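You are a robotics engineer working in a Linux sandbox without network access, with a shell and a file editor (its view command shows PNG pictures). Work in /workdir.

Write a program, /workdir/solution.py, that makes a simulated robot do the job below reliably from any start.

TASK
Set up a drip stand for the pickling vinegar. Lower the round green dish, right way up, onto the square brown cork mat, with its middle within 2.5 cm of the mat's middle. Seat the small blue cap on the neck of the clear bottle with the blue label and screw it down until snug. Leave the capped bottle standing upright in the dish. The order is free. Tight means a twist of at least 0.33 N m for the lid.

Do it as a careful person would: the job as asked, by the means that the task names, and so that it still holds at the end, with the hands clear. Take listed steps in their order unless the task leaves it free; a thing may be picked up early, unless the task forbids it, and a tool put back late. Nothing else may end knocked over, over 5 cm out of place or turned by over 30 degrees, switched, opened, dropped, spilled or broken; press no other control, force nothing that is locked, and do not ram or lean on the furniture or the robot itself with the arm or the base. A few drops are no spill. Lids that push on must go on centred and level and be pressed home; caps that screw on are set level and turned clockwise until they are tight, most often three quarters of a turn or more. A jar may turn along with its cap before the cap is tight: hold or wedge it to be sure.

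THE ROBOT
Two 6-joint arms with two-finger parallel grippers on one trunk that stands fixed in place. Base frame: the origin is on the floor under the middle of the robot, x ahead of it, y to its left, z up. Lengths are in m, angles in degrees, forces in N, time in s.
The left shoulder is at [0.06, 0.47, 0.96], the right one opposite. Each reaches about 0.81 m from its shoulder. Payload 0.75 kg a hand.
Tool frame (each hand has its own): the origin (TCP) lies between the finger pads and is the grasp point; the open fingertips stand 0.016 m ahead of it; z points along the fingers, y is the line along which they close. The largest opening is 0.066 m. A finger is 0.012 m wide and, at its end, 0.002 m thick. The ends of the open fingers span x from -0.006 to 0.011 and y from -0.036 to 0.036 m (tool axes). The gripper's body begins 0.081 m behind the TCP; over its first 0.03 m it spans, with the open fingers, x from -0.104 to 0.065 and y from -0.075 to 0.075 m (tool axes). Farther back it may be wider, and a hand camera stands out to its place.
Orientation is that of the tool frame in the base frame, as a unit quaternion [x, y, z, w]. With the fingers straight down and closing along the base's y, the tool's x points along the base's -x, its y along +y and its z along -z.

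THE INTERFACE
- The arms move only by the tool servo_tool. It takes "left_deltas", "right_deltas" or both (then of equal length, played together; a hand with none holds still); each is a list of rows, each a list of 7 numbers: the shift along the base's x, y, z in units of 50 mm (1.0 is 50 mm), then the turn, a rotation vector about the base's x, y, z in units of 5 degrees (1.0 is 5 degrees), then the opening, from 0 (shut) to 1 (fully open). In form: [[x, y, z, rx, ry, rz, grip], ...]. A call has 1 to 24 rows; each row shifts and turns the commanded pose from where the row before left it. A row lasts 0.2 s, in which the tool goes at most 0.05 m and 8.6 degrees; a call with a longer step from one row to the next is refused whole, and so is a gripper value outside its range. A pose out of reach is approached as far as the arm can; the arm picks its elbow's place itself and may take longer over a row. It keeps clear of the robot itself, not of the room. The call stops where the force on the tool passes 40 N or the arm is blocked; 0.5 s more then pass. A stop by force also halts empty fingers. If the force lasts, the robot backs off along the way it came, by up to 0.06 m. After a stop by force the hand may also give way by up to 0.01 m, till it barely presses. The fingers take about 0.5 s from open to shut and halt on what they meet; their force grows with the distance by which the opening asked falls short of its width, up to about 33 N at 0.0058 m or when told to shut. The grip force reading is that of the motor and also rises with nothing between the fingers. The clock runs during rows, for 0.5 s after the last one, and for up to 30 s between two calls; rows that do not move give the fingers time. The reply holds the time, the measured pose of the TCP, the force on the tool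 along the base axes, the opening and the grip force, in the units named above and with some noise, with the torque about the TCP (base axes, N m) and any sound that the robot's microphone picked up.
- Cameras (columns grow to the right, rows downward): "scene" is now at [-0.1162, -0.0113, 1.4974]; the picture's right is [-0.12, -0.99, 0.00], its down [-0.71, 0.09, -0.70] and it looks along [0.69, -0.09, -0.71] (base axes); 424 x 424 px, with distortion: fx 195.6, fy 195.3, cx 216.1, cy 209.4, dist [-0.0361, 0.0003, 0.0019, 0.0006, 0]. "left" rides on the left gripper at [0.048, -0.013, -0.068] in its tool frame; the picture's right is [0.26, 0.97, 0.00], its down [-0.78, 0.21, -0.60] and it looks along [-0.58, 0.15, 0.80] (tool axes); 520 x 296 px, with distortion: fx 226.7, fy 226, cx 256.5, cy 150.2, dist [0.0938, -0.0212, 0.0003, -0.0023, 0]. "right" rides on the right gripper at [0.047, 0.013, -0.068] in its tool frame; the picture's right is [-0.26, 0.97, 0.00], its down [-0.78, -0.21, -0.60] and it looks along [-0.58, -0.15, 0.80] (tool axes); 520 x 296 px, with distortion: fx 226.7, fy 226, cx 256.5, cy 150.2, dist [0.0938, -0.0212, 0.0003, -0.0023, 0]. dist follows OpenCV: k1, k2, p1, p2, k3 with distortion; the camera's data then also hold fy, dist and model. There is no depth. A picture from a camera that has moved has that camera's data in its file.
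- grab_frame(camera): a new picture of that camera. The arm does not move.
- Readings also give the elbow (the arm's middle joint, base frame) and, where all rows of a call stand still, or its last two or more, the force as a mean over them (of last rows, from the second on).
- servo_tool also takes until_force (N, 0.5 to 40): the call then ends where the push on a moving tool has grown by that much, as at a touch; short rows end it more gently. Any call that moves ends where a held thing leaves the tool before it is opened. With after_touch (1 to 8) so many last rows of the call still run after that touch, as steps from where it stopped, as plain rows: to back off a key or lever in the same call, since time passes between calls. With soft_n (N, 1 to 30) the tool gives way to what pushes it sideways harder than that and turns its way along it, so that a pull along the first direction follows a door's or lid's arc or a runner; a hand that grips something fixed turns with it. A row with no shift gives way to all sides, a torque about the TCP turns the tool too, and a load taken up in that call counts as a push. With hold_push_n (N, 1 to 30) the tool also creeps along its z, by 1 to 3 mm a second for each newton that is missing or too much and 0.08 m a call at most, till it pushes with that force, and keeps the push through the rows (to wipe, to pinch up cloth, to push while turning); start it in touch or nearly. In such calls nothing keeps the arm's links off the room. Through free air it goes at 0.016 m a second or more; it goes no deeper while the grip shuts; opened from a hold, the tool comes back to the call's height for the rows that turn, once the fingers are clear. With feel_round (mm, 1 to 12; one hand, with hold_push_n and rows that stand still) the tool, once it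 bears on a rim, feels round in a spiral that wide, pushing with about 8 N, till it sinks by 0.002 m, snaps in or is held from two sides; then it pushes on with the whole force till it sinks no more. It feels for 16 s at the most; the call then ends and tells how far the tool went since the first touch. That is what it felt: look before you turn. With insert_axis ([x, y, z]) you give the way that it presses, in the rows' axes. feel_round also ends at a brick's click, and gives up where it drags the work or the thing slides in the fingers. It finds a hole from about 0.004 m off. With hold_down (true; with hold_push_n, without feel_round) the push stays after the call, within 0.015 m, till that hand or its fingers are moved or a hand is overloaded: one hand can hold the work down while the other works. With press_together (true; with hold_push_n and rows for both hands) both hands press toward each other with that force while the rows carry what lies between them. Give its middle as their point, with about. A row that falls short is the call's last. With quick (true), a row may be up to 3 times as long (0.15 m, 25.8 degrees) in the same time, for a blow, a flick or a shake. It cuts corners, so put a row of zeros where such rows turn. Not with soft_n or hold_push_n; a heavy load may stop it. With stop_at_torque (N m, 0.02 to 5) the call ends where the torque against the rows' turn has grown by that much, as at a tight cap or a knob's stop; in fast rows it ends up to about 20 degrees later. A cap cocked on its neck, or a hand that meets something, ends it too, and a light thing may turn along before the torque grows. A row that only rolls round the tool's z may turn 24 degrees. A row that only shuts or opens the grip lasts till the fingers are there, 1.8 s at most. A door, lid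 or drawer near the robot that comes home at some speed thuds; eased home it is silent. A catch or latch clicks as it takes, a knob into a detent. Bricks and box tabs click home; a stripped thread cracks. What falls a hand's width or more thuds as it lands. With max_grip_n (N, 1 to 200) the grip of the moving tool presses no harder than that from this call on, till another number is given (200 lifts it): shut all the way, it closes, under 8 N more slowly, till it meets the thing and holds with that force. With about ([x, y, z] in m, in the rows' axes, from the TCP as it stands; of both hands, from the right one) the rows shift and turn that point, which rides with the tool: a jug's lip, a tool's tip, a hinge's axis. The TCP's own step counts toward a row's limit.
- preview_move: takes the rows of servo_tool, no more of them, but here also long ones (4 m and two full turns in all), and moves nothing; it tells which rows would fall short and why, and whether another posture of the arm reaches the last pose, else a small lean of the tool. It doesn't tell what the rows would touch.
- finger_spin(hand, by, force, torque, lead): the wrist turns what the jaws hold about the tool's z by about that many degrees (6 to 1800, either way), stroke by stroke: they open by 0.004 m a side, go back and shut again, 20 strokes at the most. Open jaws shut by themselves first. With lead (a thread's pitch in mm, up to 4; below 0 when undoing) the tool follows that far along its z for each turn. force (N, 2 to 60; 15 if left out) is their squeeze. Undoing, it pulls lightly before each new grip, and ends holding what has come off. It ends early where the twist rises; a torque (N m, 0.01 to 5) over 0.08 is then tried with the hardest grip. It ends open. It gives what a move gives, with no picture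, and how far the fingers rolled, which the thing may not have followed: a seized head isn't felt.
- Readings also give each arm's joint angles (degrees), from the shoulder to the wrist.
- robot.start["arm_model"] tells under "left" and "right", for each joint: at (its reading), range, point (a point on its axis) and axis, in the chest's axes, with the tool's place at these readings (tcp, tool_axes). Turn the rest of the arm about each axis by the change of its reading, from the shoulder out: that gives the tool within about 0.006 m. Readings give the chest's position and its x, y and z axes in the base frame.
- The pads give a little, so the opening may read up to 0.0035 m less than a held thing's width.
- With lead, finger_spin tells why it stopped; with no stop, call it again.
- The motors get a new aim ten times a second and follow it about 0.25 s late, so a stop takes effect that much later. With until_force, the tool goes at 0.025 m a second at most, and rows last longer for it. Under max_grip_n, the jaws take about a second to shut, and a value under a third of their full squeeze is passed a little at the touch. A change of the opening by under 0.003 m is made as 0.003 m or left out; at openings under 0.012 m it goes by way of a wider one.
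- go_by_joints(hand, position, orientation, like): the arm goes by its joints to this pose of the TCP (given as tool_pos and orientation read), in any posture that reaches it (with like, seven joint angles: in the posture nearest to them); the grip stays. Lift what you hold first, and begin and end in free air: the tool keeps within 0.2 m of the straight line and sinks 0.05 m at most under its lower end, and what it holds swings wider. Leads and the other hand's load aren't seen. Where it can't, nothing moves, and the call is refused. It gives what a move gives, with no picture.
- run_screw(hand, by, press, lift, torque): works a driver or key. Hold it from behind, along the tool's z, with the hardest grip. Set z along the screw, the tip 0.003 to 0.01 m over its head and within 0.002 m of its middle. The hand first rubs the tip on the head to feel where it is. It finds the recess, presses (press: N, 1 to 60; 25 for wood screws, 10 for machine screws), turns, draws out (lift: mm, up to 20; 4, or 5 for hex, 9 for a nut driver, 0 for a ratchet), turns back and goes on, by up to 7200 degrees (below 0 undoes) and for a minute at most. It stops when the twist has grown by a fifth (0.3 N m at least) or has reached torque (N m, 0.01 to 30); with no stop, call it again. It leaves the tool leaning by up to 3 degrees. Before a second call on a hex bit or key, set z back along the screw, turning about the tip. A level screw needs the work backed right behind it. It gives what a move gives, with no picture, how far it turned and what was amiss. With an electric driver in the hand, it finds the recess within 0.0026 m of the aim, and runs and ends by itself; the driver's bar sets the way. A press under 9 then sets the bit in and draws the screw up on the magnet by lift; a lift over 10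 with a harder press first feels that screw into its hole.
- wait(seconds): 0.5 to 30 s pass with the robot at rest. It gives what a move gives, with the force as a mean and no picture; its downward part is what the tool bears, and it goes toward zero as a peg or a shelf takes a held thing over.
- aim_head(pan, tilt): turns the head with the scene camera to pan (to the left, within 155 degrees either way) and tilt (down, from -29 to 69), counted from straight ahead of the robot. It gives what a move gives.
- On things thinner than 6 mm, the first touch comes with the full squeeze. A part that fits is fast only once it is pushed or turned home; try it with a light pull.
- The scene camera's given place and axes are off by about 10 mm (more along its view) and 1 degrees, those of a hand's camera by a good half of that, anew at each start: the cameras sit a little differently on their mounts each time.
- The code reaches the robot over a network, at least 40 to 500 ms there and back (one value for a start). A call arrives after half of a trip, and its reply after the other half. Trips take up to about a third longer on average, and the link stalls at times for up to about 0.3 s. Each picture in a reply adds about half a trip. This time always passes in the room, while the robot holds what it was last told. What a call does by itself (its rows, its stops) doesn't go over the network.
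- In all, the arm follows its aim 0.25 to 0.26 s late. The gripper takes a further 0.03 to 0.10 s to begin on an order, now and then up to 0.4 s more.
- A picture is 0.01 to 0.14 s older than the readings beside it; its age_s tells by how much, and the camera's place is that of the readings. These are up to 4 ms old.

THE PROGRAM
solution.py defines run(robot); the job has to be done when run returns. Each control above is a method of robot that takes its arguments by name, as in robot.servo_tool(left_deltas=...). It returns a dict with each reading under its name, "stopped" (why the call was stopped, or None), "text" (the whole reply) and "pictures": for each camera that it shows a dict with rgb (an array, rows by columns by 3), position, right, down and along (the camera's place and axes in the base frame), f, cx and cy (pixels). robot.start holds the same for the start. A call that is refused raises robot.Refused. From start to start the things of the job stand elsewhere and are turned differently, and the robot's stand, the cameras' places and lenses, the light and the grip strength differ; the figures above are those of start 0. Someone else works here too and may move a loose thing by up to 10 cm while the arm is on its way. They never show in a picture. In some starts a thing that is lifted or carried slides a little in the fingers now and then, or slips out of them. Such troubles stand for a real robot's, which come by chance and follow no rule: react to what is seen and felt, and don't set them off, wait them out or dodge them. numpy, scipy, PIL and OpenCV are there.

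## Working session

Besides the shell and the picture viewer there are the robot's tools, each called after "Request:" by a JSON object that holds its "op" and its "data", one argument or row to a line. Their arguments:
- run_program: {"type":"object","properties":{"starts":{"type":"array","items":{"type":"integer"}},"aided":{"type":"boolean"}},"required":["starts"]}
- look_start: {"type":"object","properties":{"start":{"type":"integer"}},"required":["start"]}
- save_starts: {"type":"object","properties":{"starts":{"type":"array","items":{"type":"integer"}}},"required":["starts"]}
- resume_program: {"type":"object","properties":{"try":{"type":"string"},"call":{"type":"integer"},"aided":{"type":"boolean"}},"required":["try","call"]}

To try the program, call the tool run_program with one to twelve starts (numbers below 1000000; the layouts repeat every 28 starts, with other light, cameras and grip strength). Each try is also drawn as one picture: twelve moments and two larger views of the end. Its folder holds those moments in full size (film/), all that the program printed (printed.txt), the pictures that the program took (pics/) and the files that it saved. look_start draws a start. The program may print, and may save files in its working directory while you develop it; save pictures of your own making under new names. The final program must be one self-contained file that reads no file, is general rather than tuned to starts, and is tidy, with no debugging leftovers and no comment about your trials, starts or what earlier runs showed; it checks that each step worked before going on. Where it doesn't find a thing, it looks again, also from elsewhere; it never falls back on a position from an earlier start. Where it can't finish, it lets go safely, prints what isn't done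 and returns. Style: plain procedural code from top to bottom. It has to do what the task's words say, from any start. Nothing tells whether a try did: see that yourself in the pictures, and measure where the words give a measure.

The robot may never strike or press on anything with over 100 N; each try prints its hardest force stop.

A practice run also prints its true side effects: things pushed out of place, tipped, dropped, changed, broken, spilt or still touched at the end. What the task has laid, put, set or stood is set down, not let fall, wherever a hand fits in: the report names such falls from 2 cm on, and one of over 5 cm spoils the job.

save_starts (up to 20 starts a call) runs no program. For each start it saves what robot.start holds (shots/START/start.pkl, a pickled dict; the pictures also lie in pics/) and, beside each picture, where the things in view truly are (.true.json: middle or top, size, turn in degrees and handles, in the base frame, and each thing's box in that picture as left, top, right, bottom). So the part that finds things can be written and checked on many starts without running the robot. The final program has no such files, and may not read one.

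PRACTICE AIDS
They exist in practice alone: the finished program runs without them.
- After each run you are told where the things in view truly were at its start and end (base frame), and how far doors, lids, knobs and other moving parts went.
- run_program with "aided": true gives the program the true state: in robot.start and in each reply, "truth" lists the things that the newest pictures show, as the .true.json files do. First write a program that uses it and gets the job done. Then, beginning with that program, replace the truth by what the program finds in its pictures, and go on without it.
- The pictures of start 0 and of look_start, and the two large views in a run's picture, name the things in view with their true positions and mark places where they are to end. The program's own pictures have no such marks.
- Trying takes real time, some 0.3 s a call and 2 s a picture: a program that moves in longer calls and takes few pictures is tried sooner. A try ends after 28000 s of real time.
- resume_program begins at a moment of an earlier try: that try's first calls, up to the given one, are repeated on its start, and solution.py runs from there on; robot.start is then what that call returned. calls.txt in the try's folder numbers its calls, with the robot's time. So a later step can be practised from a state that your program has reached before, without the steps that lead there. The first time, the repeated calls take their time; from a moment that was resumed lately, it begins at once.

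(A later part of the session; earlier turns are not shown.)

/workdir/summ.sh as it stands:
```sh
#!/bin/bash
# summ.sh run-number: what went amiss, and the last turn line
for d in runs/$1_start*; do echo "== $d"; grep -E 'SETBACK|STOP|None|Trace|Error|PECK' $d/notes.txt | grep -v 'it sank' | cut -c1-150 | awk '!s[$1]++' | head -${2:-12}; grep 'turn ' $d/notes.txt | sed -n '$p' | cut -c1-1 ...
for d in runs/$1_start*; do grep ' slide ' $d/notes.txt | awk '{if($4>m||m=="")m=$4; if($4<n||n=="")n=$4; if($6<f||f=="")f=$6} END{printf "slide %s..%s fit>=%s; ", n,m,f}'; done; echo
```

Request:
{"op": "run_program", "data": {
  "starts": [150,151,152,153,154,155,156,157,158,159,160,176]
}}

```text
start 150: the program ran to its end; ended at 380 s after 279 calls; force stops 0; side effects: none; picture: runs/043_start150/film.png
truly, at the start (base frame, m): nut dish middle [0.409, -0.317, 0.93], turned 129.0 degrees; cork trivet middle [0.351, -0.102, 0.913], turned -79.0 degrees; condiment bottle middle [0.293, 0.152, 1.026], turned -162.0 degrees; nut dish top [0.409, -0.317, 0.914], turned 129.0 degrees; apple ring middle [0.31, -0.58, 0.913], turned -90.0 degrees; apple ring middle [0.385, -0.58, 0.913], turned -90.0 degrees; popping corn cup middle [0.34, 0.65, 0.94], turned -90.0 degrees; apple ring middle [0.46, -0.58, 0.913], turned -90.0 degrees; lid middle [0.37, 0.27, 0.919], turned -90.0 degrees; popper switch middle [0.463, 0.73, 0.954], turned to 0.0 degrees (shut 0.0, open 60.0); lid middle [0.63, -0.547, 0.999], turned -90.0 degrees; popper hood middle [0.548, 0.769, 1.169], turned to -0.0 degrees (shut 0.0, open 100.0); pint canning jar middle [0.6, -0.317, 0.971], turned -90.0 degrees; screw-top jelly jar middle [0.63, -0.547, 0.956], turned -90.0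 degrees; hot air popcorn popper middle [0.549, 0.73, 1.02], turned -90.0 degrees; jar cabinet right drawer middle [0.462, 0.424, 0.755], slid to 0.0 (shut 0.0, open 0.368)
truly, at the end (base frame, m): nut dish middle [0.348, -0.099, 0.936], turned 171.0 degrees; cork trivet middle [0.351, -0.102, 0.913], turned -79.0 degrees; condiment bottle middle [0.353, -0.102, 1.036], turned -169.0 degrees; nut dish top [0.348, -0.099, 0.92], turned 171.0 degrees; apple ring middle [0.31, -0.58, 0.913], turned -90.0 degrees; apple ring middle [0.385, -0.58, 0.913], turned -90.0 degrees; popping corn cup middle [0.34, 0.65, 0.94], turned -90.0 degrees; apple ring middle [0.46, -0.58, 0.913], turned -90.0 degrees; lid middle [0.353, -0.102, 1.147], turned 144.0 degrees; lid middle [0.63, -0.547, 0.999], turned -90.0 degrees; popper switch middle [0.463, 0.73, 0.954], turned to 0.0 degrees (shut 0.0, open 60.0); pint canning jar middle [0.6, -0.317, 0.971], turned -90.0 degrees; screw-top jelly jar middle [0.63, -0.547, 0.956], turned -90.0 degrees; hot air popcorn popper middle [0.549, 0.73, 1.02], turned -90.0 degrees
truly, parts that move: popper switch turns from 0 (shut) to 60 (open) degrees: 0 at the start, 0 to 0 on the way, 0 at the end; popper hood turns from 0 (shut) to 100 (open) degrees: -0 at the start, -0 to -0 on the way, -0 at the end; jar cabinet right drawer slides from 0 (shut) to 368 (open) mm: 0 at the start, 0 to 0 on the way, 0 at the end; window cabinet right drawer slides from 0 (shut) to 368 (open) mm: 0 at the start, 0 to 0 on the way, 0 at the end; blind slat turns from 0 (shut) to 72 (open) degrees: 0 at the start, 0 to 0 on the way, 0 at the end; blind slat turns from 0 (shut) to 72 (open) degrees: 0 at the start, 0 to 0 on the way, 0 at the end; blind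 slat turns from 0 (shut) to 72 (open) degrees: 0 at the start, 0 to 0 on the way, 0 at the end; blind slat turns from 0 (shut) to 72 (open) degrees: 0 at the start, 0 to 0 on the way, 0 at the end
Setback: the dish is not where it was.
Done: the capped bottle stands in the dish on the mat.

start 151: the program ran to its end; ended at 454 s after 309 calls; force stops 0; side effects: none; picture: runs/043_start151/film.png
truly, at the start (base frame, m): nut dish middle [0.385, -0.248, 0.93], turned -85.0 degrees; cork trivet middle [0.39, -0.025, 0.913], turned -84.0 degrees; condiment bottle middle [0.387, 0.176, 1.026], turned -28.0 degrees; nut dish top [0.385, -0.248, 0.914], turned -85.0 degrees; apple ring middle [0.31, -0.58, 0.913], turned -90.0 degrees; apple ring middle [0.385, -0.58, 0.913], turned -90.0 degrees; popping corn cup middle [0.34, 0.65, 0.94], turned -90.0 degrees; apple ring middle [0.46, -0.58, 0.913], turned -90.0 degrees; lid middle [0.37, 0.27, 0.919], turned -90.0 degrees; popper switch middle [0.463, 0.73, 0.954], turned to 0.0 degrees (shut 0.0, open 60.0); popper hood middle [0.548, 0.769, 1.169], turned to -0.0 degrees (shut 0.0, open 100.0); lid middle [0.671, -0.5, 0.999], turned -90.0 degrees; hot air popcorn popper middle [0.549, 0.73, 1.02], turned -90.0 degrees; screw-top jelly jar middle [0.671, -0.5, 0.956], turned -90.0 degrees; jar cabinet right drawer middle [0.462, 0.424, 0.755], slid to 0.0 (shut 0.0, open 0.368); window cabinet right drawer middle [0.463, -0.534, 0.756], slid to 0.0 (shut 0.0, open 0.368)
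truly, at the end (base frame, m): nut dish middle [0.393, -0.03, 0.936], turned -72.0 degrees; cork trivet middle [0.39, -0.025, 0.913], turned -84.0 degrees; condiment bottle middle [0.389, -0.029, 1.036], turned -41.0 degrees; apple ring middle [0.31, -0.58, 0.913], turned -90.0 degrees; apple ring middle [0.385, -0.58, 0.913], turned -90.0 degrees; popping corn cup middle [0.34, 0.65, 0.94], turned -90.0 degrees; apple ring middle [0.46, -0.58, 0.913], turned -90.0 degrees; popper hood middle [0.548, 0.769, 1.169], turned to -0.0 degrees (shut 0.0, open 100.0); popper switch middle [0.463, 0.73, 0.954], turned to 0.0 degrees (shut 0.0, open 60.0); lid middle [0.671, -0.5, 0.999], turned -90.0 degrees; hot air popcorn popper middle [0.549, 0.73, 1.02], turned -90.0 degrees
truly, parts that move: popper switch turns from 0 (shut) to 60 (open) degrees: 0 at the start, 0 to 0 on the way, 0 at the end; popper hood turns from 0 (shut) to 100 (open) degrees: -0 at the start, -0 to -0 on the way, -0 at the end; jar cabinet right drawer slides from 0 (shut) to 368 (open) mm: 0 at the start, 0 to 0 on the way, 0 at the end; window cabinet right drawer slides from 0 (shut) to 368 (open) mm: 0 at the start, 0 to 0 on the way, 0 at the end; blind slat turns from 0 (shut) to 72 (open) degrees: 0 at the start, 0 to 0 on the way, 0 at the end; blind slat turns from 0 (shut) to 72 (open) degrees: 0 at the start, 0 to 0 on the way, 0 at the end; blind slat turns from 0 (shut) to 72 (open) degrees: 0 at the start, 0 to 0 on the way, 0 at the end; blind slat turns from 0 (shut) to 72 (open) degrees: 0 at the start, 0 to 0 on the way, 0 at the end
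Done: the capped bottle stands in the dish on the mat.

start 152: the program ran to its end; ended at 1030 s after 648 calls; force stops 0; side effects: nut dish tipped; vinegar bottle tipped; vinegar bottle was dropped, not set down; picture: runs/043_start152/film.png
truly, at the start (base frame, m): nut dish middle [0.385, -0.245, 0.93], turned 155.0 degrees; cork trivet middle [0.426, -0.049, 0.913], turned 90.0 degrees; condiment bottle middle [0.382, 0.153, 1.026], turned 132.0 degrees; nut dish top [0.385, -0.245, 0.914], turned 155.0 degrees; apple ring middle [0.31, -0.53, 0.913], turned -90.0 degrees; apple ring middle [0.385, -0.53, 0.913], turned -90.0 degrees; lid middle [0.37, 0.32, 0.919], turned -90.0 degrees; apple ring middle [0.46, -0.53, 0.913], turned -90.0 degrees; popping corn cup middle [0.34, 0.7, 0.94], turned -90.0 degrees; lid middle [0.63, -0.485, 0.999], turned -90.0 degrees; screw-top jelly jar middle [0.63, -0.485, 0.956], turned -90.0 degrees; popper switch middle [0.463, 0.78, 0.954], turned to 0.0 degrees (shut 0.0, open 60.0); pint canning jar middle [0.6, -0.255, 0.971], turned -90.0 degrees; dehydrator top tray middle [0.597, -0.76, 1.077], slid to 0.0 (shut 0.0, open 0.19); jar cabinet right drawer middle [0.462, 0.474, 0.755], slid to 0.0 (shut 0.0, open 0.368); window cabinet right drawer middle [0.463, -0.484, 0.756], slid to 0.0 (shut 0.0, open 0.368)
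truly, at the end (base frame, m): nut dish middle [0.425, -0.109, 0.971], turned -171.0 degrees; cork trivet middle [0.428, -0.047, 0.913], turned 90.0 degrees; condiment bottle middle [0.44, -0.216, 0.944], turned -163.0 degrees; nut dish top [0.422, -0.093, 0.969], turned -171.0 degrees; apple ring middle [0.31, -0.53, 0.913], turned -90.0 degrees; apple ring middle [0.385, -0.53, 0.913], turned -90.0 degrees; apple ring middle [0.46, -0.53, 0.913], turned -90.0 degrees; lid middle [0.453, -0.326, 0.935], turned 1.0 degrees; popping corn cup middle [0.34, 0.7, 0.94], turned -90.0 degrees; lid middle [0.63, -0.485, 0.999], turned -90.0 degrees; screw-top jelly jar middle [0.63, -0.485, 0.956], turned -90.0 degrees; popper hood middle [0.548, 0.819, 1.169], turned to -0.0 degrees (shut 0.0, open 100.0); dehydrator top tray middle [0.597, -0.76, 1.077], slid to 0.0 (shut 0.0, open 0.19); popper switch middle [0.463, 0.78, 0.954], turned to 0.0 degrees (shut 0.0, open 60.0)
truly, parts that move: popper switch turns from 0 (shut) to 60 (open) degrees: 0 at the start, 0 to 0 on the way, 0 at the end; dehydrator top tray slides from 0 (shut) to 190 (open) mm: 0 at the start, 0 to 0 on the way, 0 at the end; jar cabinet right drawer slides from 0 (shut) to 368 (open) mm: 0 at the start, 0 to 0 on the way, 0 at the end; window cabinet right drawer slides from 0 (shut) to 368 (open) mm: 0 at the start, 0 to 0 on the way, 0 at the end; dehydrator middle tray slides from 0 (shut) to 190 (open) mm: 0 at the start, 0 to 0 on the way, 0 at the end; blind slat turns from 0 (shut) to 72 (open) degrees: 0 at the start, 0 to 0 on the way, 0 at the end; blind slat turns from 0 (shut) to 72 (open) degrees: 0 at the start, 0 to 0 on the way, 0 at the end; blind slat turns from 0 (shut) to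 72 (open) degrees: 0 at the start, 0 to 0 on the way, 0 at the end
Setback: the capped bottle is nowhere to be seen.
Setback: the capped bottle is nowhere to be seen.
Setback: the capped bottle is nowhere to be seen.
Setback: the capped bottle is nowhere to be seen.
Setback: the capped bottle is nowhere to be seen.
Setback: the capped bottle is nowhere to be seen.
Not done: the bottle does not stand in the dish on the mat.

start 153: the program ran to its end; ended at 430 s after 332 calls; force stops 0; side effects: none; picture: runs/043_start153/film.png
truly, at the start (base frame, m): nut dish middle [0.363, -0.313, 0.93], turned 80.0 degrees; cork trivet middle [0.444, -0.02, 0.913], turned -90.0 degrees; condiment bottle middle [0.345, 0.185, 1.026], turned -29.0 degrees; nut dish top [0.363, -0.313, 0.914], turned 80.0 degrees; apple ring middle [0.31, -0.58, 0.913], turned -90.0 degrees; apple ring middle [0.385, -0.58, 0.913], turned -90.0 degrees; popping corn cup middle [0.34, 0.65, 0.94], turned -90.0 degrees; apple ring middle [0.46, -0.58, 0.913], turned -90.0 degrees; lid middle [0.37, 0.27, 0.919], turned -90.0 degrees; popper switch middle [0.463, 0.73, 0.954], turned to 0.0 degrees (shut 0.0, open 60.0); popper hood middle [0.548, 0.769, 1.169], turned to -0.0 degrees (shut 0.0, open 100.0); hot air popcorn popper middle [0.549, 0.73, 1.02], turned -90.0 degrees; lid middle [0.674, -0.5, 0.999], turned -90.0 degrees; screw-top jelly jar middle [0.674, -0.5, 0.956], turned -90.0 degrees; jar cabinet right drawer middle [0.462, 0.424, 0.755], slid to 0.0 (shut 0.0, open 0.368); window cabinet right drawer middle [0.463, -0.534, 0.756], slid to 0.0 (shut 0.0, open 0.368)
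truly, at the end (base frame, m): nut dish middle [0.439, -0.02, 0.936], turned 104.0 degrees; cork trivet middle [0.444, -0.02, 0.913], turned -90.0 degrees; condiment bottle middle [0.439, -0.024, 1.036], turned -42.0 degrees; nut dish top [0.439, -0.02, 0.92], turned 104.0 degrees; apple ring middle [0.31, -0.58, 0.913], turned -90.0 degrees; apple ring middle [0.385, -0.58, 0.913], turned -90.0 degrees; popping corn cup middle [0.34, 0.65, 0.94], turned -90.0 degrees; apple ring middle [0.46, -0.58, 0.913], turned -90.0 degrees; popper hood middle [0.548, 0.769, 1.169], turned to -0.0 degrees (shut 0.0, open 100.0); popper switch middle [0.463, 0.73, 0.954], turned to 0.0 degrees (shut 0.0, open 60.0); hot air popcorn popper middle [0.549, 0.73, 1.02], turned -90.0 degrees; lid middle [0.674, -0.5, 0.999], turned -90.0 degrees
truly, parts that move: popper switch turns from 0 (shut) to 60 (open) degrees: 0 at the start, 0 to 0 on the way, 0 at the end; popper hood turns from 0 (shut) to 100 (open) degrees: -0 at the start, -0 to -0 on the way, -0 at the end; jar cabinet right drawer slides from 0 (shut) to 368 (open) mm: 0 at the start, 0 to 0 on the way, 0 at the end; window cabinet right drawer slides from 0 (shut) to 368 (open) mm: 0 at the start, 0 to 0 on the way, 0 at the end; blind slat turns from 0 (shut) to 72 (open) degrees: 0 at the start, 0 to 0 on the way, 0 at the end; blind slat turns from 0 (shut) to 72 (open) degrees: 0 at the start, 0 to 0 on the way, 0 at the end; blind slat turns from 0 (shut) to 72 (open) degrees: 0 at the start, 0 to 0 on the way, 0 at the end; blind slat turns from 0 (shut) to 72 (open) degrees: 0 at the start, 0 to 0 on the way, 0 at the end
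Done: the capped bottle stands in the dish on the mat.

start 154: the program ran to its end; ended at 480 s after 396 calls; force stops 0; side effects: none; picture: runs/043_start154/film.png
truly, at the start (base frame, m): nut dish middle [0.54, -0.202, 0.93], turned 165.0 degrees; cork trivet middle [0.473, 0.001, 0.913], turned -86.0 degrees; condiment bottle middle [0.599, 0.233, 1.026], turned 104.0 degrees; nut dish top [0.54, -0.202, 0.914], turned 165.0 degrees; apple ring middle [0.41, -0.58, 0.913], turned -90.0 degrees; popping corn cup middle [0.44, 0.65, 0.94], turned -90.0 degrees; apple ring middle [0.485, -0.58, 0.913], turned -90.0 degrees; lid middle [0.47, 0.27, 0.919], turned -90.0 degrees; apple ring middle [0.56, -0.58, 0.913], turned -90.0 degrees
truly, at the end (base frame, m): nut dish middle [0.477, -0.007, 0.936], turned 176.0 degrees; cork trivet middle [0.473, 0.001, 0.913], turned -86.0 degrees; condiment bottle middle [0.469, -0.009, 1.036], turned 66.0 degrees; apple ring middle [0.41, -0.58, 0.913], turned -90.0 degrees; popping corn cup middle [0.44, 0.65, 0.94], turned -90.0 degrees; apple ring middle [0.485, -0.58, 0.913], turned -90.0 degrees; apple ring middle [0.56, -0.58, 0.913], turned -90.0 degrees
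truly, parts that move: jar cabinet right drawer slides from 0 (shut) to 368 (open) mm: 0 at the start, 0 to 0 on the way, 0 at the end; window cabinet right drawer slides from 0 (shut) to 368 (open) mm: 0 at the start, 0 to 0 on the way, 0 at the end; popper hood turns from 0 (shut) to 100 (open) degrees: -0 at the start, -0 to -0 on the way, -0 at the end; popper switch turns from 0 (shut) to 60 (open) degrees: 0 at the start, 0 to 0 on the way, 0 at the end; window cabinet left drawer slides from 0 (shut) to 368 (open) mm: 0 at the start, 0 to 0 on the way, 0 at the end
Done: the capped bottle stands in the dish on the mat.

start 155: the program ran to its end; ended at 377 s after 305 calls; force stops 0; side effects: none; picture: runs/043_start155/film.png
truly, at the start (base frame, m): nut dish middle [0.315, -0.236, 0.93], turned -92.0 degrees; cork trivet middle [0.427, -0.065, 0.913], turned -88.0 degrees; condiment bottle middle [0.405, 0.13, 1.026], turned -19.0 degrees; nut dish top [0.315, -0.236, 0.914], turned -92.0 degrees; apple ring middle [0.31, -0.58, 0.913], turned -90.0 degrees; apple ring middle [0.385, -0.58, 0.913], turned -90.0 degrees; popping corn cup middle [0.34, 0.65, 0.94], turned -90.0 degrees; apple ring middle [0.46, -0.58, 0.913], turned -90.0 degrees; lid middle [0.37, 0.27, 0.919], turned -90.0 degrees; popper switch middle [0.463, 0.73, 0.954], turned to 0.0 degrees (shut 0.0, open 60.0); lid middle [0.63, -0.545, 0.999], turned -90.0 degrees; popper hood middle [0.548, 0.769, 1.169], turned to -0.0 degrees (shut 0.0, open 100.0); pint canning jar middle [0.6, -0.315, 0.971], turned -90.0 degrees; screw-top jelly jar middle [0.63, -0.545, 0.956], turned -90.0 degrees; hot air popcorn popper middle [0.549, 0.73, 1.02], turned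 -90.0 degrees; jar cabinet right drawer middle [0.462, 0.424, 0.755], slid to 0.0 (shut 0.0, open 0.368)
truly, at the end (base frame, m): nut dish middle [0.422, -0.063, 0.936], turned -84.0 degrees; cork trivet middle [0.427, -0.065, 0.913], turned -88.0 degrees; condiment bottle middle [0.423, -0.063, 1.036], turned -39.0 degrees; nut dish top [0.422, -0.063, 0.92], turned -84.0 degrees; apple ring middle [0.31, -0.58, 0.913], turned -90.0 degrees; popping corn cup middle [0.34, 0.65, 0.94], turned -90.0 degrees; apple ring middle [0.385, -0.58, 0.913], turned -90.0 degrees; apple ring middle [0.46, -0.58, 0.913], turned -90.0 degrees; popper hood middle [0.548, 0.769, 1.169], turned to -0.0 degrees (shut 0.0, open 100.0); popper switch middle [0.463, 0.73, 0.954], turned to 0.0 degrees (shut 0.0, open 60.0); lid middle [0.63, -0.545, 0.999], turned -90.0 degrees; hot air popcorn popper middle [0.549, 0.73, 1.02], turned -90.0 degrees; pint canning jar middle [0.6, -0.315, 0.971], turned -90.0 degrees; lid middle [0.423, -0.063, 1.147], turned 50.0 degrees; screw-top jelly jar middle [0.63, -0.545, 0.956], turned -90.0 degrees
truly, parts that move: popper switch turns from 0 (shut) to 60 (open) degrees: 0 at the start, 0 to 0 on the way, 0 at the end; popper hood turns from 0 (shut) to 100 (open) degrees: -0 at the start, -0 to -0 on the way, -0 at the end; jar cabinet right drawer slides from 0 (shut) to 368 (open) mm: 0 at the start, 0 to 0 on the way, 0 at the end; blind slat turns from 0 (shut) to 72 (open) degrees: 0 at the start, 0 to 0 on the way, 0 at the end; blind slat turns from 0 (shut) to 72 (open) degrees: 0 at the start, 0 to 0 on the way, 0 at the end; blind slat turns from 0 (shut) to 72 (open) degrees: 0 at the start, 0 to 0 on the way, 0 at the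 end; blind slat turns from 0 (shut) to 72 (open) degrees: 0 at the start, 0 to 0 on the way, 0 at the end; blind slat turns from 0 (shut) to 72 (open) degrees: 0 at the start, 0 to 0 on the way, 0 at the end
Done: the capped bottle stands in the dish on the mat.

start 156: the program ran to its end; ended at 480 s after 313 calls; force stops 0; side effects: none; picture: runs/043_start156/film.png
truly, at the start (base frame, m): nut dish middle [0.426, -0.157, 0.93], turned -127.0 degrees; cork trivet middle [0.388, 0.03, 0.913], turned -90.0 degrees; condiment bottle middle [0.461, 0.188, 1.026], turned -107.0 degrees; nut dish top [0.426, -0.157, 0.914], turned -127.0 degrees; apple ring middle [0.36, -0.53, 0.913], turned -90.0 degrees; apple ring middle [0.435, -0.53, 0.913], turned -90.0 degrees; lid middle [0.42, 0.32, 0.919], turned -90.0 degrees; apple ring middle [0.51, -0.53, 0.913], turned -90.0 degrees; popping corn cup middle [0.39, 0.7, 0.94], turned -90.0 degrees; lid middle [0.618, -0.45, 0.999], turned -90.0 degrees; screw-top jelly jar middle [0.618, -0.45, 0.956], turned -90.0 degrees; popper switch middle [0.513, 0.78, 0.954], turned to 0.0 degrees (shut 0.0, open 60.0); pint canning jar middle [0.588, -0.22, 0.971], turned -90.0 degrees
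truly, at the end (base frame, m): nut dish middle [0.383, 0.032, 0.936], turned -107.0 degrees; cork trivet middle [0.388, 0.03, 0.913], turned -90.0 degrees; condiment bottle middle [0.378, 0.03, 1.036], turned -135.0 degrees; apple ring middle [0.36, -0.53, 0.913], turned -90.0 degrees; apple ring middle [0.435, -0.53, 0.913], turned -90.0 degrees; popping corn cup middle [0.39, 0.7, 0.94], turned -90.0 degrees; apple ring middle [0.51, -0.53, 0.913], turned -90.0 degrees; lid middle [0.618, -0.45, 0.999], turned -90.0 degrees; screw-top jelly jar middle [0.618, -0.45, 0.956], turned -90.0 degrees
truly, parts that move: popper switch turns from 0 (shut) to 60 (open) degrees: 0 at the start, 0 to 0 on the way, 0 at the end; window cabinet right drawer slides from 0 (shut) to 368 (open) mm: 0 at the start, 0 to 0 on the way, 0 at the end; jar cabinet right drawer slides from 0 (shut) to 368 (open) mm: 0 at the start, 0 to 0 on the way, 0 at the end; window cabinet left drawer slides from 0 (shut) to 368 (open) mm: 0 at the start, 0 to 0 on the way, 0 at the end
Done: the capped bottle stands in the dish on the mat.

start 157: the program ran to its end; ended at 538 s after 376 calls; force stops 0; side effects: none; picture: runs/043_start157/film.png
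truly, at the start (base frame, m): nut dish middle [0.45, -0.262, 0.93], turned -139.0 degrees; cork trivet middle [0.419, 0.007, 0.913], turned -94.0 degrees; condiment bottle middle [0.346, 0.167, 1.026], turned 141.0 degrees; nut dish top [0.45, -0.262, 0.914], turned -139.0 degrees; popping corn cup middle [0.39, 0.6, 0.94], turned -90.0 degrees; apple ring middle [0.36, -0.63, 0.913], turned -90.0 degrees; apple ring middle [0.435, -0.63, 0.913], turned -90.0 degrees; apple ring middle [0.51, -0.63, 0.913], turned -90.0 degrees; popper switch middle [0.513, 0.68, 0.954], turned to 0.0 degrees (shut 0.0, open 60.0); lid middle [0.42, 0.22, 0.919], turned -90.0 degrees; popper hood middle [0.598, 0.719, 1.169], turned to -0.0 degrees (shut 0.0, open 100.0); hot air popcorn popper middle [0.599, 0.68, 1.02], turned -90.0 degrees; lid middle [0.68, -0.518, 0.999], turned -90.0 degrees; screw-top jelly jar middle [0.68, -0.518, 0.956], turned -90.0 degrees; pint canning jar middle [0.65, -0.288, 0.971], turned -90.0 degrees
truly, at the end (base frame, m): nut dish middle [0.416, 0.009, 0.936], turned -109.0 degrees; cork trivet middle [0.419, 0.007, 0.913], turned -94.0 degrees; condiment bottle middle [0.42, 0.005, 1.036], turned 129.0 degrees; nut dish top [0.416, 0.009, 0.92], turned -109.0 degrees; popping corn cup middle [0.39, 0.6, 0.94], turned -90.0 degrees; apple ring middle [0.36, -0.63, 0.913], turned -90.0 degrees; apple ring middle [0.435, -0.63, 0.913], turned -90.0 degrees; popper hood middle [0.598, 0.719, 1.169], turned to -0.0 degrees (shut 0.0, open 100.0); popper switch middle [0.513, 0.68, 0.954], turned to 0.0 degrees (shut 0.0, open 60.0); apple ring middle [0.51, -0.63, 0.913], turned -90.0 degrees; hot air popcorn popper middle [0.599, 0.68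, 1.02], turned -90.0 degrees
truly, parts that move: popper switch turns from 0 (shut) to 60 (open) degrees: 0 at the start, 0 to 0 on the way, 0 at the end; popper hood turns from 0 (shut) to 100 (open) degrees: -0 at the start, -0 to -0 on the way, -0 at the end; jar cabinet right drawer slides from 0 (shut) to 368 (open) mm: 0 at the start, 0 to 0 on the way, 0 at the end; window cabinet right drawer slides from 0 (shut) to 368 (open) mm: 0 at the start, 0 to 0 on the way, 0 at the end; window cabinet left drawer slides from 0 (shut) to 368 (open) mm: 0 at the start, 0 to 0 on the way, 0 at the end
Done: the capped bottle stands in the dish on the mat.

start 158: the program ran to its end; ended at 391 s after 343 calls; force stops 0; side effects: none; picture: runs/043_start158/film.png
truly, at the start (base frame, m): nut dish middle [0.396, -0.248, 0.93], turned 126.0 degrees; cork trivet middle [0.406, -0.011, 0.913], turned -3.0 degrees; condiment bottle middle [0.382, 0.192, 1.026], turned -76.0 degrees; nut dish top [0.396, -0.248, 0.914], turned 126.0 degrees; apple ring middle [0.36, -0.58, 0.913], turned -90.0 degrees; popping corn cup middle [0.39, 0.65, 0.94], turned -90.0 degrees; apple ring middle [0.435, -0.58, 0.913], turned -90.0 degrees; lid middle [0.42, 0.27, 0.919], turned -90.0 degrees; apple ring middle [0.51, -0.58, 0.913], turned -90.0 degrees; lid middle [0.625, -0.5, 0.999], turned -90.0 degrees; screw-top jelly jar middle [0.625, -0.5, 0.956], turned -90.0 degrees; popper switch middle [0.513, 0.73, 0.954], turned to 0.0 degrees (shut 0.0, open 60.0); pint canning jar middle [0.595, -0.27, 0.971], turned -90.0 degrees; popper hood middle [0.598, 0.769, 1.169], turned to -0.0 degrees (shut 0.0, open 100.0); hot air popcorn popper middle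 [0.599, 0.73, 1.02], turned -90.0 degrees
truly, at the end (base frame, m): nut dish middle [0.407, -0.013, 0.936], turned 143.0 degrees; cork trivet middle [0.406, -0.011, 0.913], turned -3.0 degrees; condiment bottle middle [0.412, -0.015, 1.036], turned -94.0 degrees; nut dish top [0.407, -0.013, 0.92], turned 143.0 degrees; apple ring middle [0.36, -0.58, 0.913], turned -90.0 degrees; popping corn cup middle [0.39, 0.65, 0.94], turned -90.0 degrees; apple ring middle [0.435, -0.58, 0.913], turned -90.0 degrees; apple ring middle [0.51, -0.58, 0.913], turned -90.0 degrees; lid middle [0.625, -0.5, 0.999], turned -90.0 degrees; popper hood middle [0.598, 0.769, 1.169], turned to -0.0 degrees (shut 0.0, open 100.0); screw-top jelly jar middle [0.625, -0.5, 0.956], turned -90.0 degrees; popper switch middle [0.513, 0.73, 0.954], turned to 0.0 degrees (shut 0.0, open 60.0)
truly, parts that move: popper switch turns from 0 (shut) to 60 (open) degrees: 0 at the start, 0 to 0 on the way, 0 at the end; popper hood turns from 0 (shut) to 100 (open) degrees: -0 at the start, -0 to -0 on the way, -0 at the end; jar cabinet right drawer slides from 0 (shut) to 368 (open) mm: 0 at the start, 0 to 0 on the way, 0 at the end; window cabinet left drawer slides from 0 (shut) to 368 (open) mm: 0 at the start, 0 to 0 on the way, 0 at the end; window cabinet right drawer slides from 0 (shut) to 368 (open) mm: 0 at the start, 0 to 0 on the way, 0 at the end
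Done: the capped bottle stands in the dish on the mat.

start 159: the program ran to its end; ended at 498 s after 378 calls; force stops 0; side effects: none; picture: runs/043_start159/film.png
truly, at the start (base frame, m): nut dish middle [0.313, -0.328, 0.93], turned 169.0 degrees; cork trivet middle [0.404, -0.066, 0.913], turned -83.0 degrees; condiment bottle middle [0.294, 0.146, 1.026], turned 151.0 degrees; nut dish top [0.313, -0.328, 0.914], turned 169.0 degrees; apple ring middle [0.31, -0.58, 0.913], turned -90.0 degrees; apple ring middle [0.385, -0.58, 0.913], turned -90.0 degrees; popping corn cup middle [0.34, 0.65, 0.94], turned -90.0 degrees; apple ring middle [0.46, -0.58, 0.913], turned -90.0 degrees; lid middle [0.37, 0.27, 0.919], turned -90.0 degrees; popper switch middle [0.463, 0.73, 0.954], turned to 0.0 degrees (shut 0.0, open 60.0); lid middle [0.63, -0.561, 0.999], turned -90.0 degrees; pint canning jar middle [0.6, -0.331, 0.971], turned -90.0 degrees; screw-top jelly jar middle [0.63, -0.561, 0.956], turned -90.0 degrees; hot air popcorn popper middle [0.549, 0.73, 1.02], turned -90.0 degrees; jar cabinet right drawer middle [0.462, 0.424, 0.755], slid to 0.0 (shut 0.0, open 0.368); window cabinet right drawer middle [0.463, -0.534, 0.756], slid to 0.0 (shut 0.0, open 0.368)
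truly, at the end (base frame, m): nut dish middle [0.408, -0.073, 0.936], turned 176.0 degrees; cork trivet middle [0.404, -0.066, 0.913], turned -83.0 degrees; condiment bottle middle [0.403, -0.073, 1.036], turned 144.0 degrees; apple ring middle [0.31, -0.58, 0.913], turned -90.0 degrees; apple ring middle [0.385, -0.58, 0.913], turned -90.0 degrees; popping corn cup middle [0.34, 0.65, 0.94], turned -90.0 degrees; apple ring middle [0.46, -0.58, 0.913], turned -90.0 degrees; lid middle [0.63, -0.561, 0.999], turned -90.0 degrees; popper switch middle [0.463, 0.73, 0.954], turned to 0.0 degrees (shut 0.0, open 60.0); lid middle [0.403, -0.073, 1.147], turned 69.0 degrees; pint canning jar middle [0.6, -0.331, 0.971], turned -90.0 degrees; hot air popcorn popper middle [0.549, 0.73, 1.02], turned -90.0 degrees; screw-top jelly jar middle [0.63, -0.561, 0.956], turned -90.0 degrees
truly, parts that move: popper switch turns from 0 (shut) to 60 (open) degrees: 0 at the start, 0 to 0 on the way, 0 at the end; jar cabinet right drawer slides from 0 (shut) to 368 (open) mm: 0 at the start, 0 to 0 on the way, 0 at the end; window cabinet right drawer slides from 0 (shut) to 368 (open) mm: 0 at the start, 0 to 0 on the way, 0 at the end; popper hood turns from 0 (shut) to 100 (open) degrees: -0 at the start, -0 to -0 on the way, -0 at the end; blind slat turns from 0 (shut) to 72 (open) degrees: 0 at the start, 0 to 0 on the way, 0 at the end; blind slat turns from 0 (shut) to 72 (open) degrees: 0 at the start, 0 to 0 on the way, 0 at the end; blind slat turns from 0 (shut) to 72 (open) degrees: 0 at the start, 0 to 0 on the way, 0 at the end; blind slat turns from 0 (shut) to 72 (open) degrees: 0 at the start, 0 to 0 on the way, 0 at the end
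Setback: the dish is not where it was.
Done: the capped bottle stands in the dish on the mat.

start 160: the program ran to its end; ended at 546 s after 351 calls; force stops 0; side effects: none; picture: runs/043_start160/film.png
truly, at the start (base frame, m): nut dish middle [0.337, -0.312, 0.93], turned -42.0 degrees; cork trivet middle [0.344, -0.105, 0.913], turned -82.0 degrees; condiment bottle middle [0.397, 0.093, 1.026], turned -151.0 degrees; nut dish top [0.337, -0.312, 0.914], turned -42.0 degrees; popping corn cup middle [0.34, 0.6, 0.94], turned -90.0 degrees; apple ring middle [0.31, -0.63, 0.913], turned -90.0 degrees; apple ring middle [0.385, -0.63, 0.913], turned -90.0 degrees; lid middle [0.574, -0.55, 0.999], turned -90.0 degrees; apple ring middle [0.46, -0.63, 0.913], turned -90.0 degrees; popper switch middle [0.463, 0.68, 0.954], turned to 0.0 degrees (shut 0.0, open 60.0); pint canning jar middle [0.544, -0.32, 0.971], turned -90.0 degrees; lid middle [0.37, 0.22, 0.919], turned -90.0 degrees; screw-top jelly jar middle [0.574, -0.55, 0.956], turned -90.0 degrees; hot air popcorn popper middle [0.549, 0.68, 1.02], turned -90.0 degrees; jar cabinet right drawer middle [0.462, 0.374, 0.755], slid to 0.0 (shut 0.0, open 0.368); window cabinet right drawer middle [0.463, -0.584, 0.756], slid to 0.0 (shut 0.0, open 0.368)
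truly, at the end (base frame, m): nut dish middle [0.348, -0.107, 0.936], turned -26.0 degrees; cork trivet middle [0.344, -0.105, 0.913], turned -82.0 degrees; condiment bottle middle [0.349, -0.109, 1.036], turned -169.0 degrees; popping corn cup middle [0.34, 0.6, 0.94], turned -90.0 degrees; apple ring middle [0.31, -0.63, 0.913], turned -90.0 degrees; apple ring middle [0.385, -0.63, 0.913], turned -90.0 degrees; lid middle [0.574, -0.55, 0.999], turned -90.0 degrees; lid middle [0.349, -0.109, 1.147], turned 131.0 degrees; popper switch middle [0.463, 0.68, 0.954], turned to 0.0 degrees (shut 0.0, open 60.0); apple ring middle [0.46, -0.63, 0.913], turned -90.0 degrees; pint canning jar middle [0.544, -0.32, 0.971], turned -90.0 degrees; screw-top jelly jar middle [0.574, -0.55, 0.956], turned -90.0 degrees; hot air popcorn popper middle [0.549, 0.68, 1.02], turned -90.0 degrees
truly, parts that move: popper switch turns from 0 (shut) to 60 (open) degrees: 0 at the start, 0 to 0 on the way, 0 at the end; jar cabinet right drawer slides from 0 (shut) to 368 (open) mm: 0 at the start, 0 to 0 on the way, 0 at the end; window cabinet right drawer slides from 0 (shut) to 368 (open) mm: 0 at the start, 0 to 0 on the way, 0 at the end; popper hood turns from 0 (shut) to 100 (open) degrees: -0 at the start, -0 to -0 on the way, -0 at the end; blind slat turns from 0 (shut) to 72 (open) degrees: 0 at the start, 0 to 0 on the way, 0 at the end; blind slat turns from 0 (shut) to 72 (open) degrees: 0 at the start, 0 to 0 on the way, 0 at the end; blind slat turns from 0 (shut) to 72 (open) degrees: 0 at the start, 0 to 0 on the way, 0 at the end; blind slat turns from 0 (shut) to 72 (open) degrees: 0 at the start, 0 to 0 on the way, 0 at the end
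Done: the capped bottle stands in the dish on the mat.

start 176: the program ran to its end; ended at 409 s after 309 calls; force stops 0; side effects: none; picture: runs/043_start176/film.png
truly, at the start (base frame, m): nut dish middle [0.439, -0.198, 0.93], turned -24.0 degrees; cork trivet middle [0.436, 0.082, 0.913], turned -88.0 degrees; condiment bottle middle [0.524, 0.271, 1.026], turned 60.0 degrees; nut dish top [0.439, -0.198, 0.914], turned -24.0 degrees; apple ring middle [0.36, -0.53, 0.913], turned -90.0 degrees; apple ring middle [0.435, -0.53, 0.913], turned -90.0 degrees; lid middle [0.42, 0.32, 0.919], turned -90.0 degrees; apple ring middle [0.51, -0.53, 0.913], turned -90.0 degrees; popping corn cup middle [0.39, 0.7, 0.94], turned -90.0 degrees; lid middle [0.68, -0.405, 0.999], turned -90.0 degrees; screw-top jelly jar middle [0.68, -0.405, 0.956], turned -90.0 degrees
truly, at the end (base frame, m): nut dish middle [0.433, 0.089, 0.936], turned 2.0 degrees; cork trivet middle [0.436, 0.082, 0.913], turned -88.0 degrees; condiment bottle middle [0.433, 0.088, 1.036], turned 30.0 degrees; nut dish top [0.433, 0.089, 0.92], turned 2.0 degrees; apple ring middle [0.36, -0.53, 0.913], turned -90.0 degrees; apple ring middle [0.435, -0.53, 0.913], turned -90.0 degrees; popping corn cup middle [0.39, 0.7, 0.94], turned -90.0 degrees; apple ring middle [0.51, -0.53, 0.913], turned -90.0 degrees; lid middle [0.433, 0.088, 1.147], turned 50.0 degrees
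truly, parts that move: jar cabinet right drawer slides from 0 (shut) to 368 (open) mm: 0 at the start, 0 to 0 on the way, 0 at the end; window cabinet right drawer slides from 0 (shut) to 368 (open) mm: 0 at the start, 0 to 0 on the way, 0 at the end; dehydrator top tray slides from 0 (shut) to 190 (open) mm: 0 at the start, 0 to 0 on the way, 0 at the end; dehydrator middle tray slides from 0 (shut) to 190 (open) mm: 0 at the start, 0 to 0 on the way, 0 at the end; dehydrator bottom tray slides from 0 (shut) to 190 (open) mm: 0 at the start, 0 to 0 on the way, 0 at the end; popper switch turns from 0 (shut) to 60 (open) degrees: 0 at the start, 0 to 0 on the way, 0 at the end; window cabinet left drawer slides from 0 (shut) to 368 (open) mm: 0 at the start, 0 to 0 on the way, 0 at the end
Done: the capped bottle stands in the dish on the mat.
```

```bash
cd /workdir && awk '/> take_dish/{p=1} p' runs/043_start152/notes.txt | cut -c1-170 | head -60; ./summ.sh 043 5 | grep -v PECK
```

```text
[251] > take_dish
[257] see rim right [ 0.3868 -0.2416  0.91  ] fit 0.73
[261] see rim right [ 0.3868 -0.242   0.91  ] fit 0.67
[266] > grasp right dish
[267]    width 0.0023 33.1
[268] see mat scene [ 0.4264 -0.0447  0.91  ] fit 0.68
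[268] > carry_dish
[268] > carry right
[269]    slide dish 0.0 fit 0.32 rise 0
[271]    slide dish 0.0 fit 0.31 rise 23
[273]    slide dish 0.7 fit 0.32 rise 30
[275]    slide dish 0.7 fit 0.33 rise 33
[277]    slide dish 0.0 fit 0.35 rise 30
[279]    slide dish 0.0 fit 0.38 rise 29
[281]    slide dish 4.0 fit 0.38 rise 28
[283]    slide dish 5.6 fit 0.38 rise 33
[285]    slide dish 5.8 fit 0.40 rise 34
[287]    slide dish 4.2 fit 0.42 rise 35
[288] > set_down right
[302] see mat scene [ 0.4271 -0.0429  0.91  ] fit 0.57
[303] see dish scene [ 0.4211 -0.04    0.916 ] fit 0.65
[303] > stand_bottle
[304] see mat scene [ 0.4271 -0.0429  0.91  ] fit 0.57
[305] see dish scene [ 0.4211 -0.04    0.916 ] fit 0.65
[306] see capped bottle scene [0.3297 0.2057 0.91  ] fit 0.66
[306] > take_bottle left capped bottle
[308] see capped bottle scene [0.3297 0.2057 0.91  ] fit 0.66
[310] see capped bottle scene [0.3297 0.2057 0.91  ] fit 0.66
[314] see head left [0.329  0.2047 0.91  ] fit 0.33
[319] see head left [0.33  0.204 0.91 ] fit 0.52
[319] > grasp left head
[320]    width 0.0265 32.9
[321] see dish scene [ 0.4208 -0.04    0.916 ] fit 0.65
[321] > carry left
[322]    slide head 0.0 fit 0.51 rise 0
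[324]    slide head 9.1 fit 0.46 rise 21
[326]    slide head 9.3 fit 0.46 rise 44
[328]    slide head 10.2 fit 0.47 rise 77
[330]    slide head 10.4 fit 0.45 rise 84
[332]    slide head 10.2 fit 0.45 rise 78
[334]    slide head 11.8 fit 0.50 rise 79
[336]    slide head 12.0 fit 0.52 rise 78
[338]    slide head 11.6 fit 0.51 rise 79
[340]    slide head 12.0 fit 0.52 rise 79
[342]    slide head 11.8 fit 0.52 rise 79
[344]    slide head 11.8 fit 0.49 rise 79
[346]    slide head 12.0 fit 0.50 rise 78
[351] see dish scene [ 0.4179 -0.0397  0.916 ] fit 0.55
[351] > set_down left
[367] see mat scene [ 0.4284 -0.0424  0.91  ] fit 0.54
[368] see dish scene [ 0.4513 -0.1425  0.91  ] fit 0.20
[369] see capped bottle scene None fit 0.18
[373] see capped bottle right None fit 0.16
[377] see capped bottle left None fit 0.16
[409] !! SETBACK in stand_bottle the capped bottle is nowhere to be seen
[409] > let_go
[413] > stand_bottle
[414] see mat scene [ 0.4282 -0.0422  0.91  ] fit 0.54
[415] see dish scene [ 0.451  -0.1419  0.91  ] fit 0.20
[416] see capped bottle scene None fit 0.18
== runs/043_start150
[146] !! SETBACK in take_dish the dish is not where it was
[125] turn 270.0 tw 0.62 rise 0.48 z 1.1491 0.0299 0.0451
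== runs/043_start151
[305] see capped bottle scene None fit 0.35
[178] turn 282.0 tw 0.63 rise 0.49 z 1.1491 0.0297 0.0483
== runs/043_start152
[237] turn 262.0 tw 0.61 rise 0.48 z 1.1496 0.0298 0.0466
== runs/043_start153
[328] see capped bottle scene None fit 0.44
[198] turn 270.0 tw 0.59 rise 0.51 z 1.1491 0.0299 0.0465
== runs/043_start154
[392] see capped bottle scene None fit 0.35
[263] turn 280.0 tw 0.68 rise 0.50 z 1.1487 0.03 0.0441
== runs/043_start155
[176] turn 294.0 tw 0.59 rise 0.52 z 1.1483 0.03 0.0437
== runs/043_start156
[188] turn 298.0 tw 0.63 rise 0.48 z 1.1501 0.0299 0.0432
== runs/043_start157
[31] see cap scene None fit 0.16
[35] see cap left None fit 0.00
[39] see cap right None fit 0.00
[249] turn 286.0 tw 0.58 rise 0.47 z 1.1498 0.0301 0.0423
== runs/043_start158
[214] turn 266.0 tw 0.60 rise 0.48 z 1.1544 0.0302 0.0446
== runs/043_start159
[245] !! SETBACK in take_dish the dish is not where it was
[225] turn 276.0 tw 0.68 rise 0.53 z 1.1489 0.0299 0.0466
== runs/043_start160
[286]    STOP  left hand out of reach, approached as far as the arm can: row 20 (row 20: the arm can't take that pose from this posture; short by 0.00
[218] turn 270.0 tw 0.69 rise 0.52 z 1.1503 0.0306 0.0456
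== runs/043_start176
[185] turn 304.0 tw 0.62 rise 0.47 z 1.1498 0.0299 0.0456
slide 0.0..2.9 fit>=0.21; slide 0.0..2.2 fit>=0.35; slide 0.0..12.0 fit>=0.31; slide 0.0..4.9 fit>=0.32; slide 0.0..2.2 fit>=0.26; slide 0.0..3.3 fit>=0.28; slide 0.0..4.0 fit>=0.30; slide 0.0..1.3 fit>=0.27; slide 0.0..2.9 fit>=0.33; slide 0.0..2.9 fit>=0.33; slide 0.0..1.3 fit>=0.33; slide 0.0..3.3 fit>=0.30; 
```

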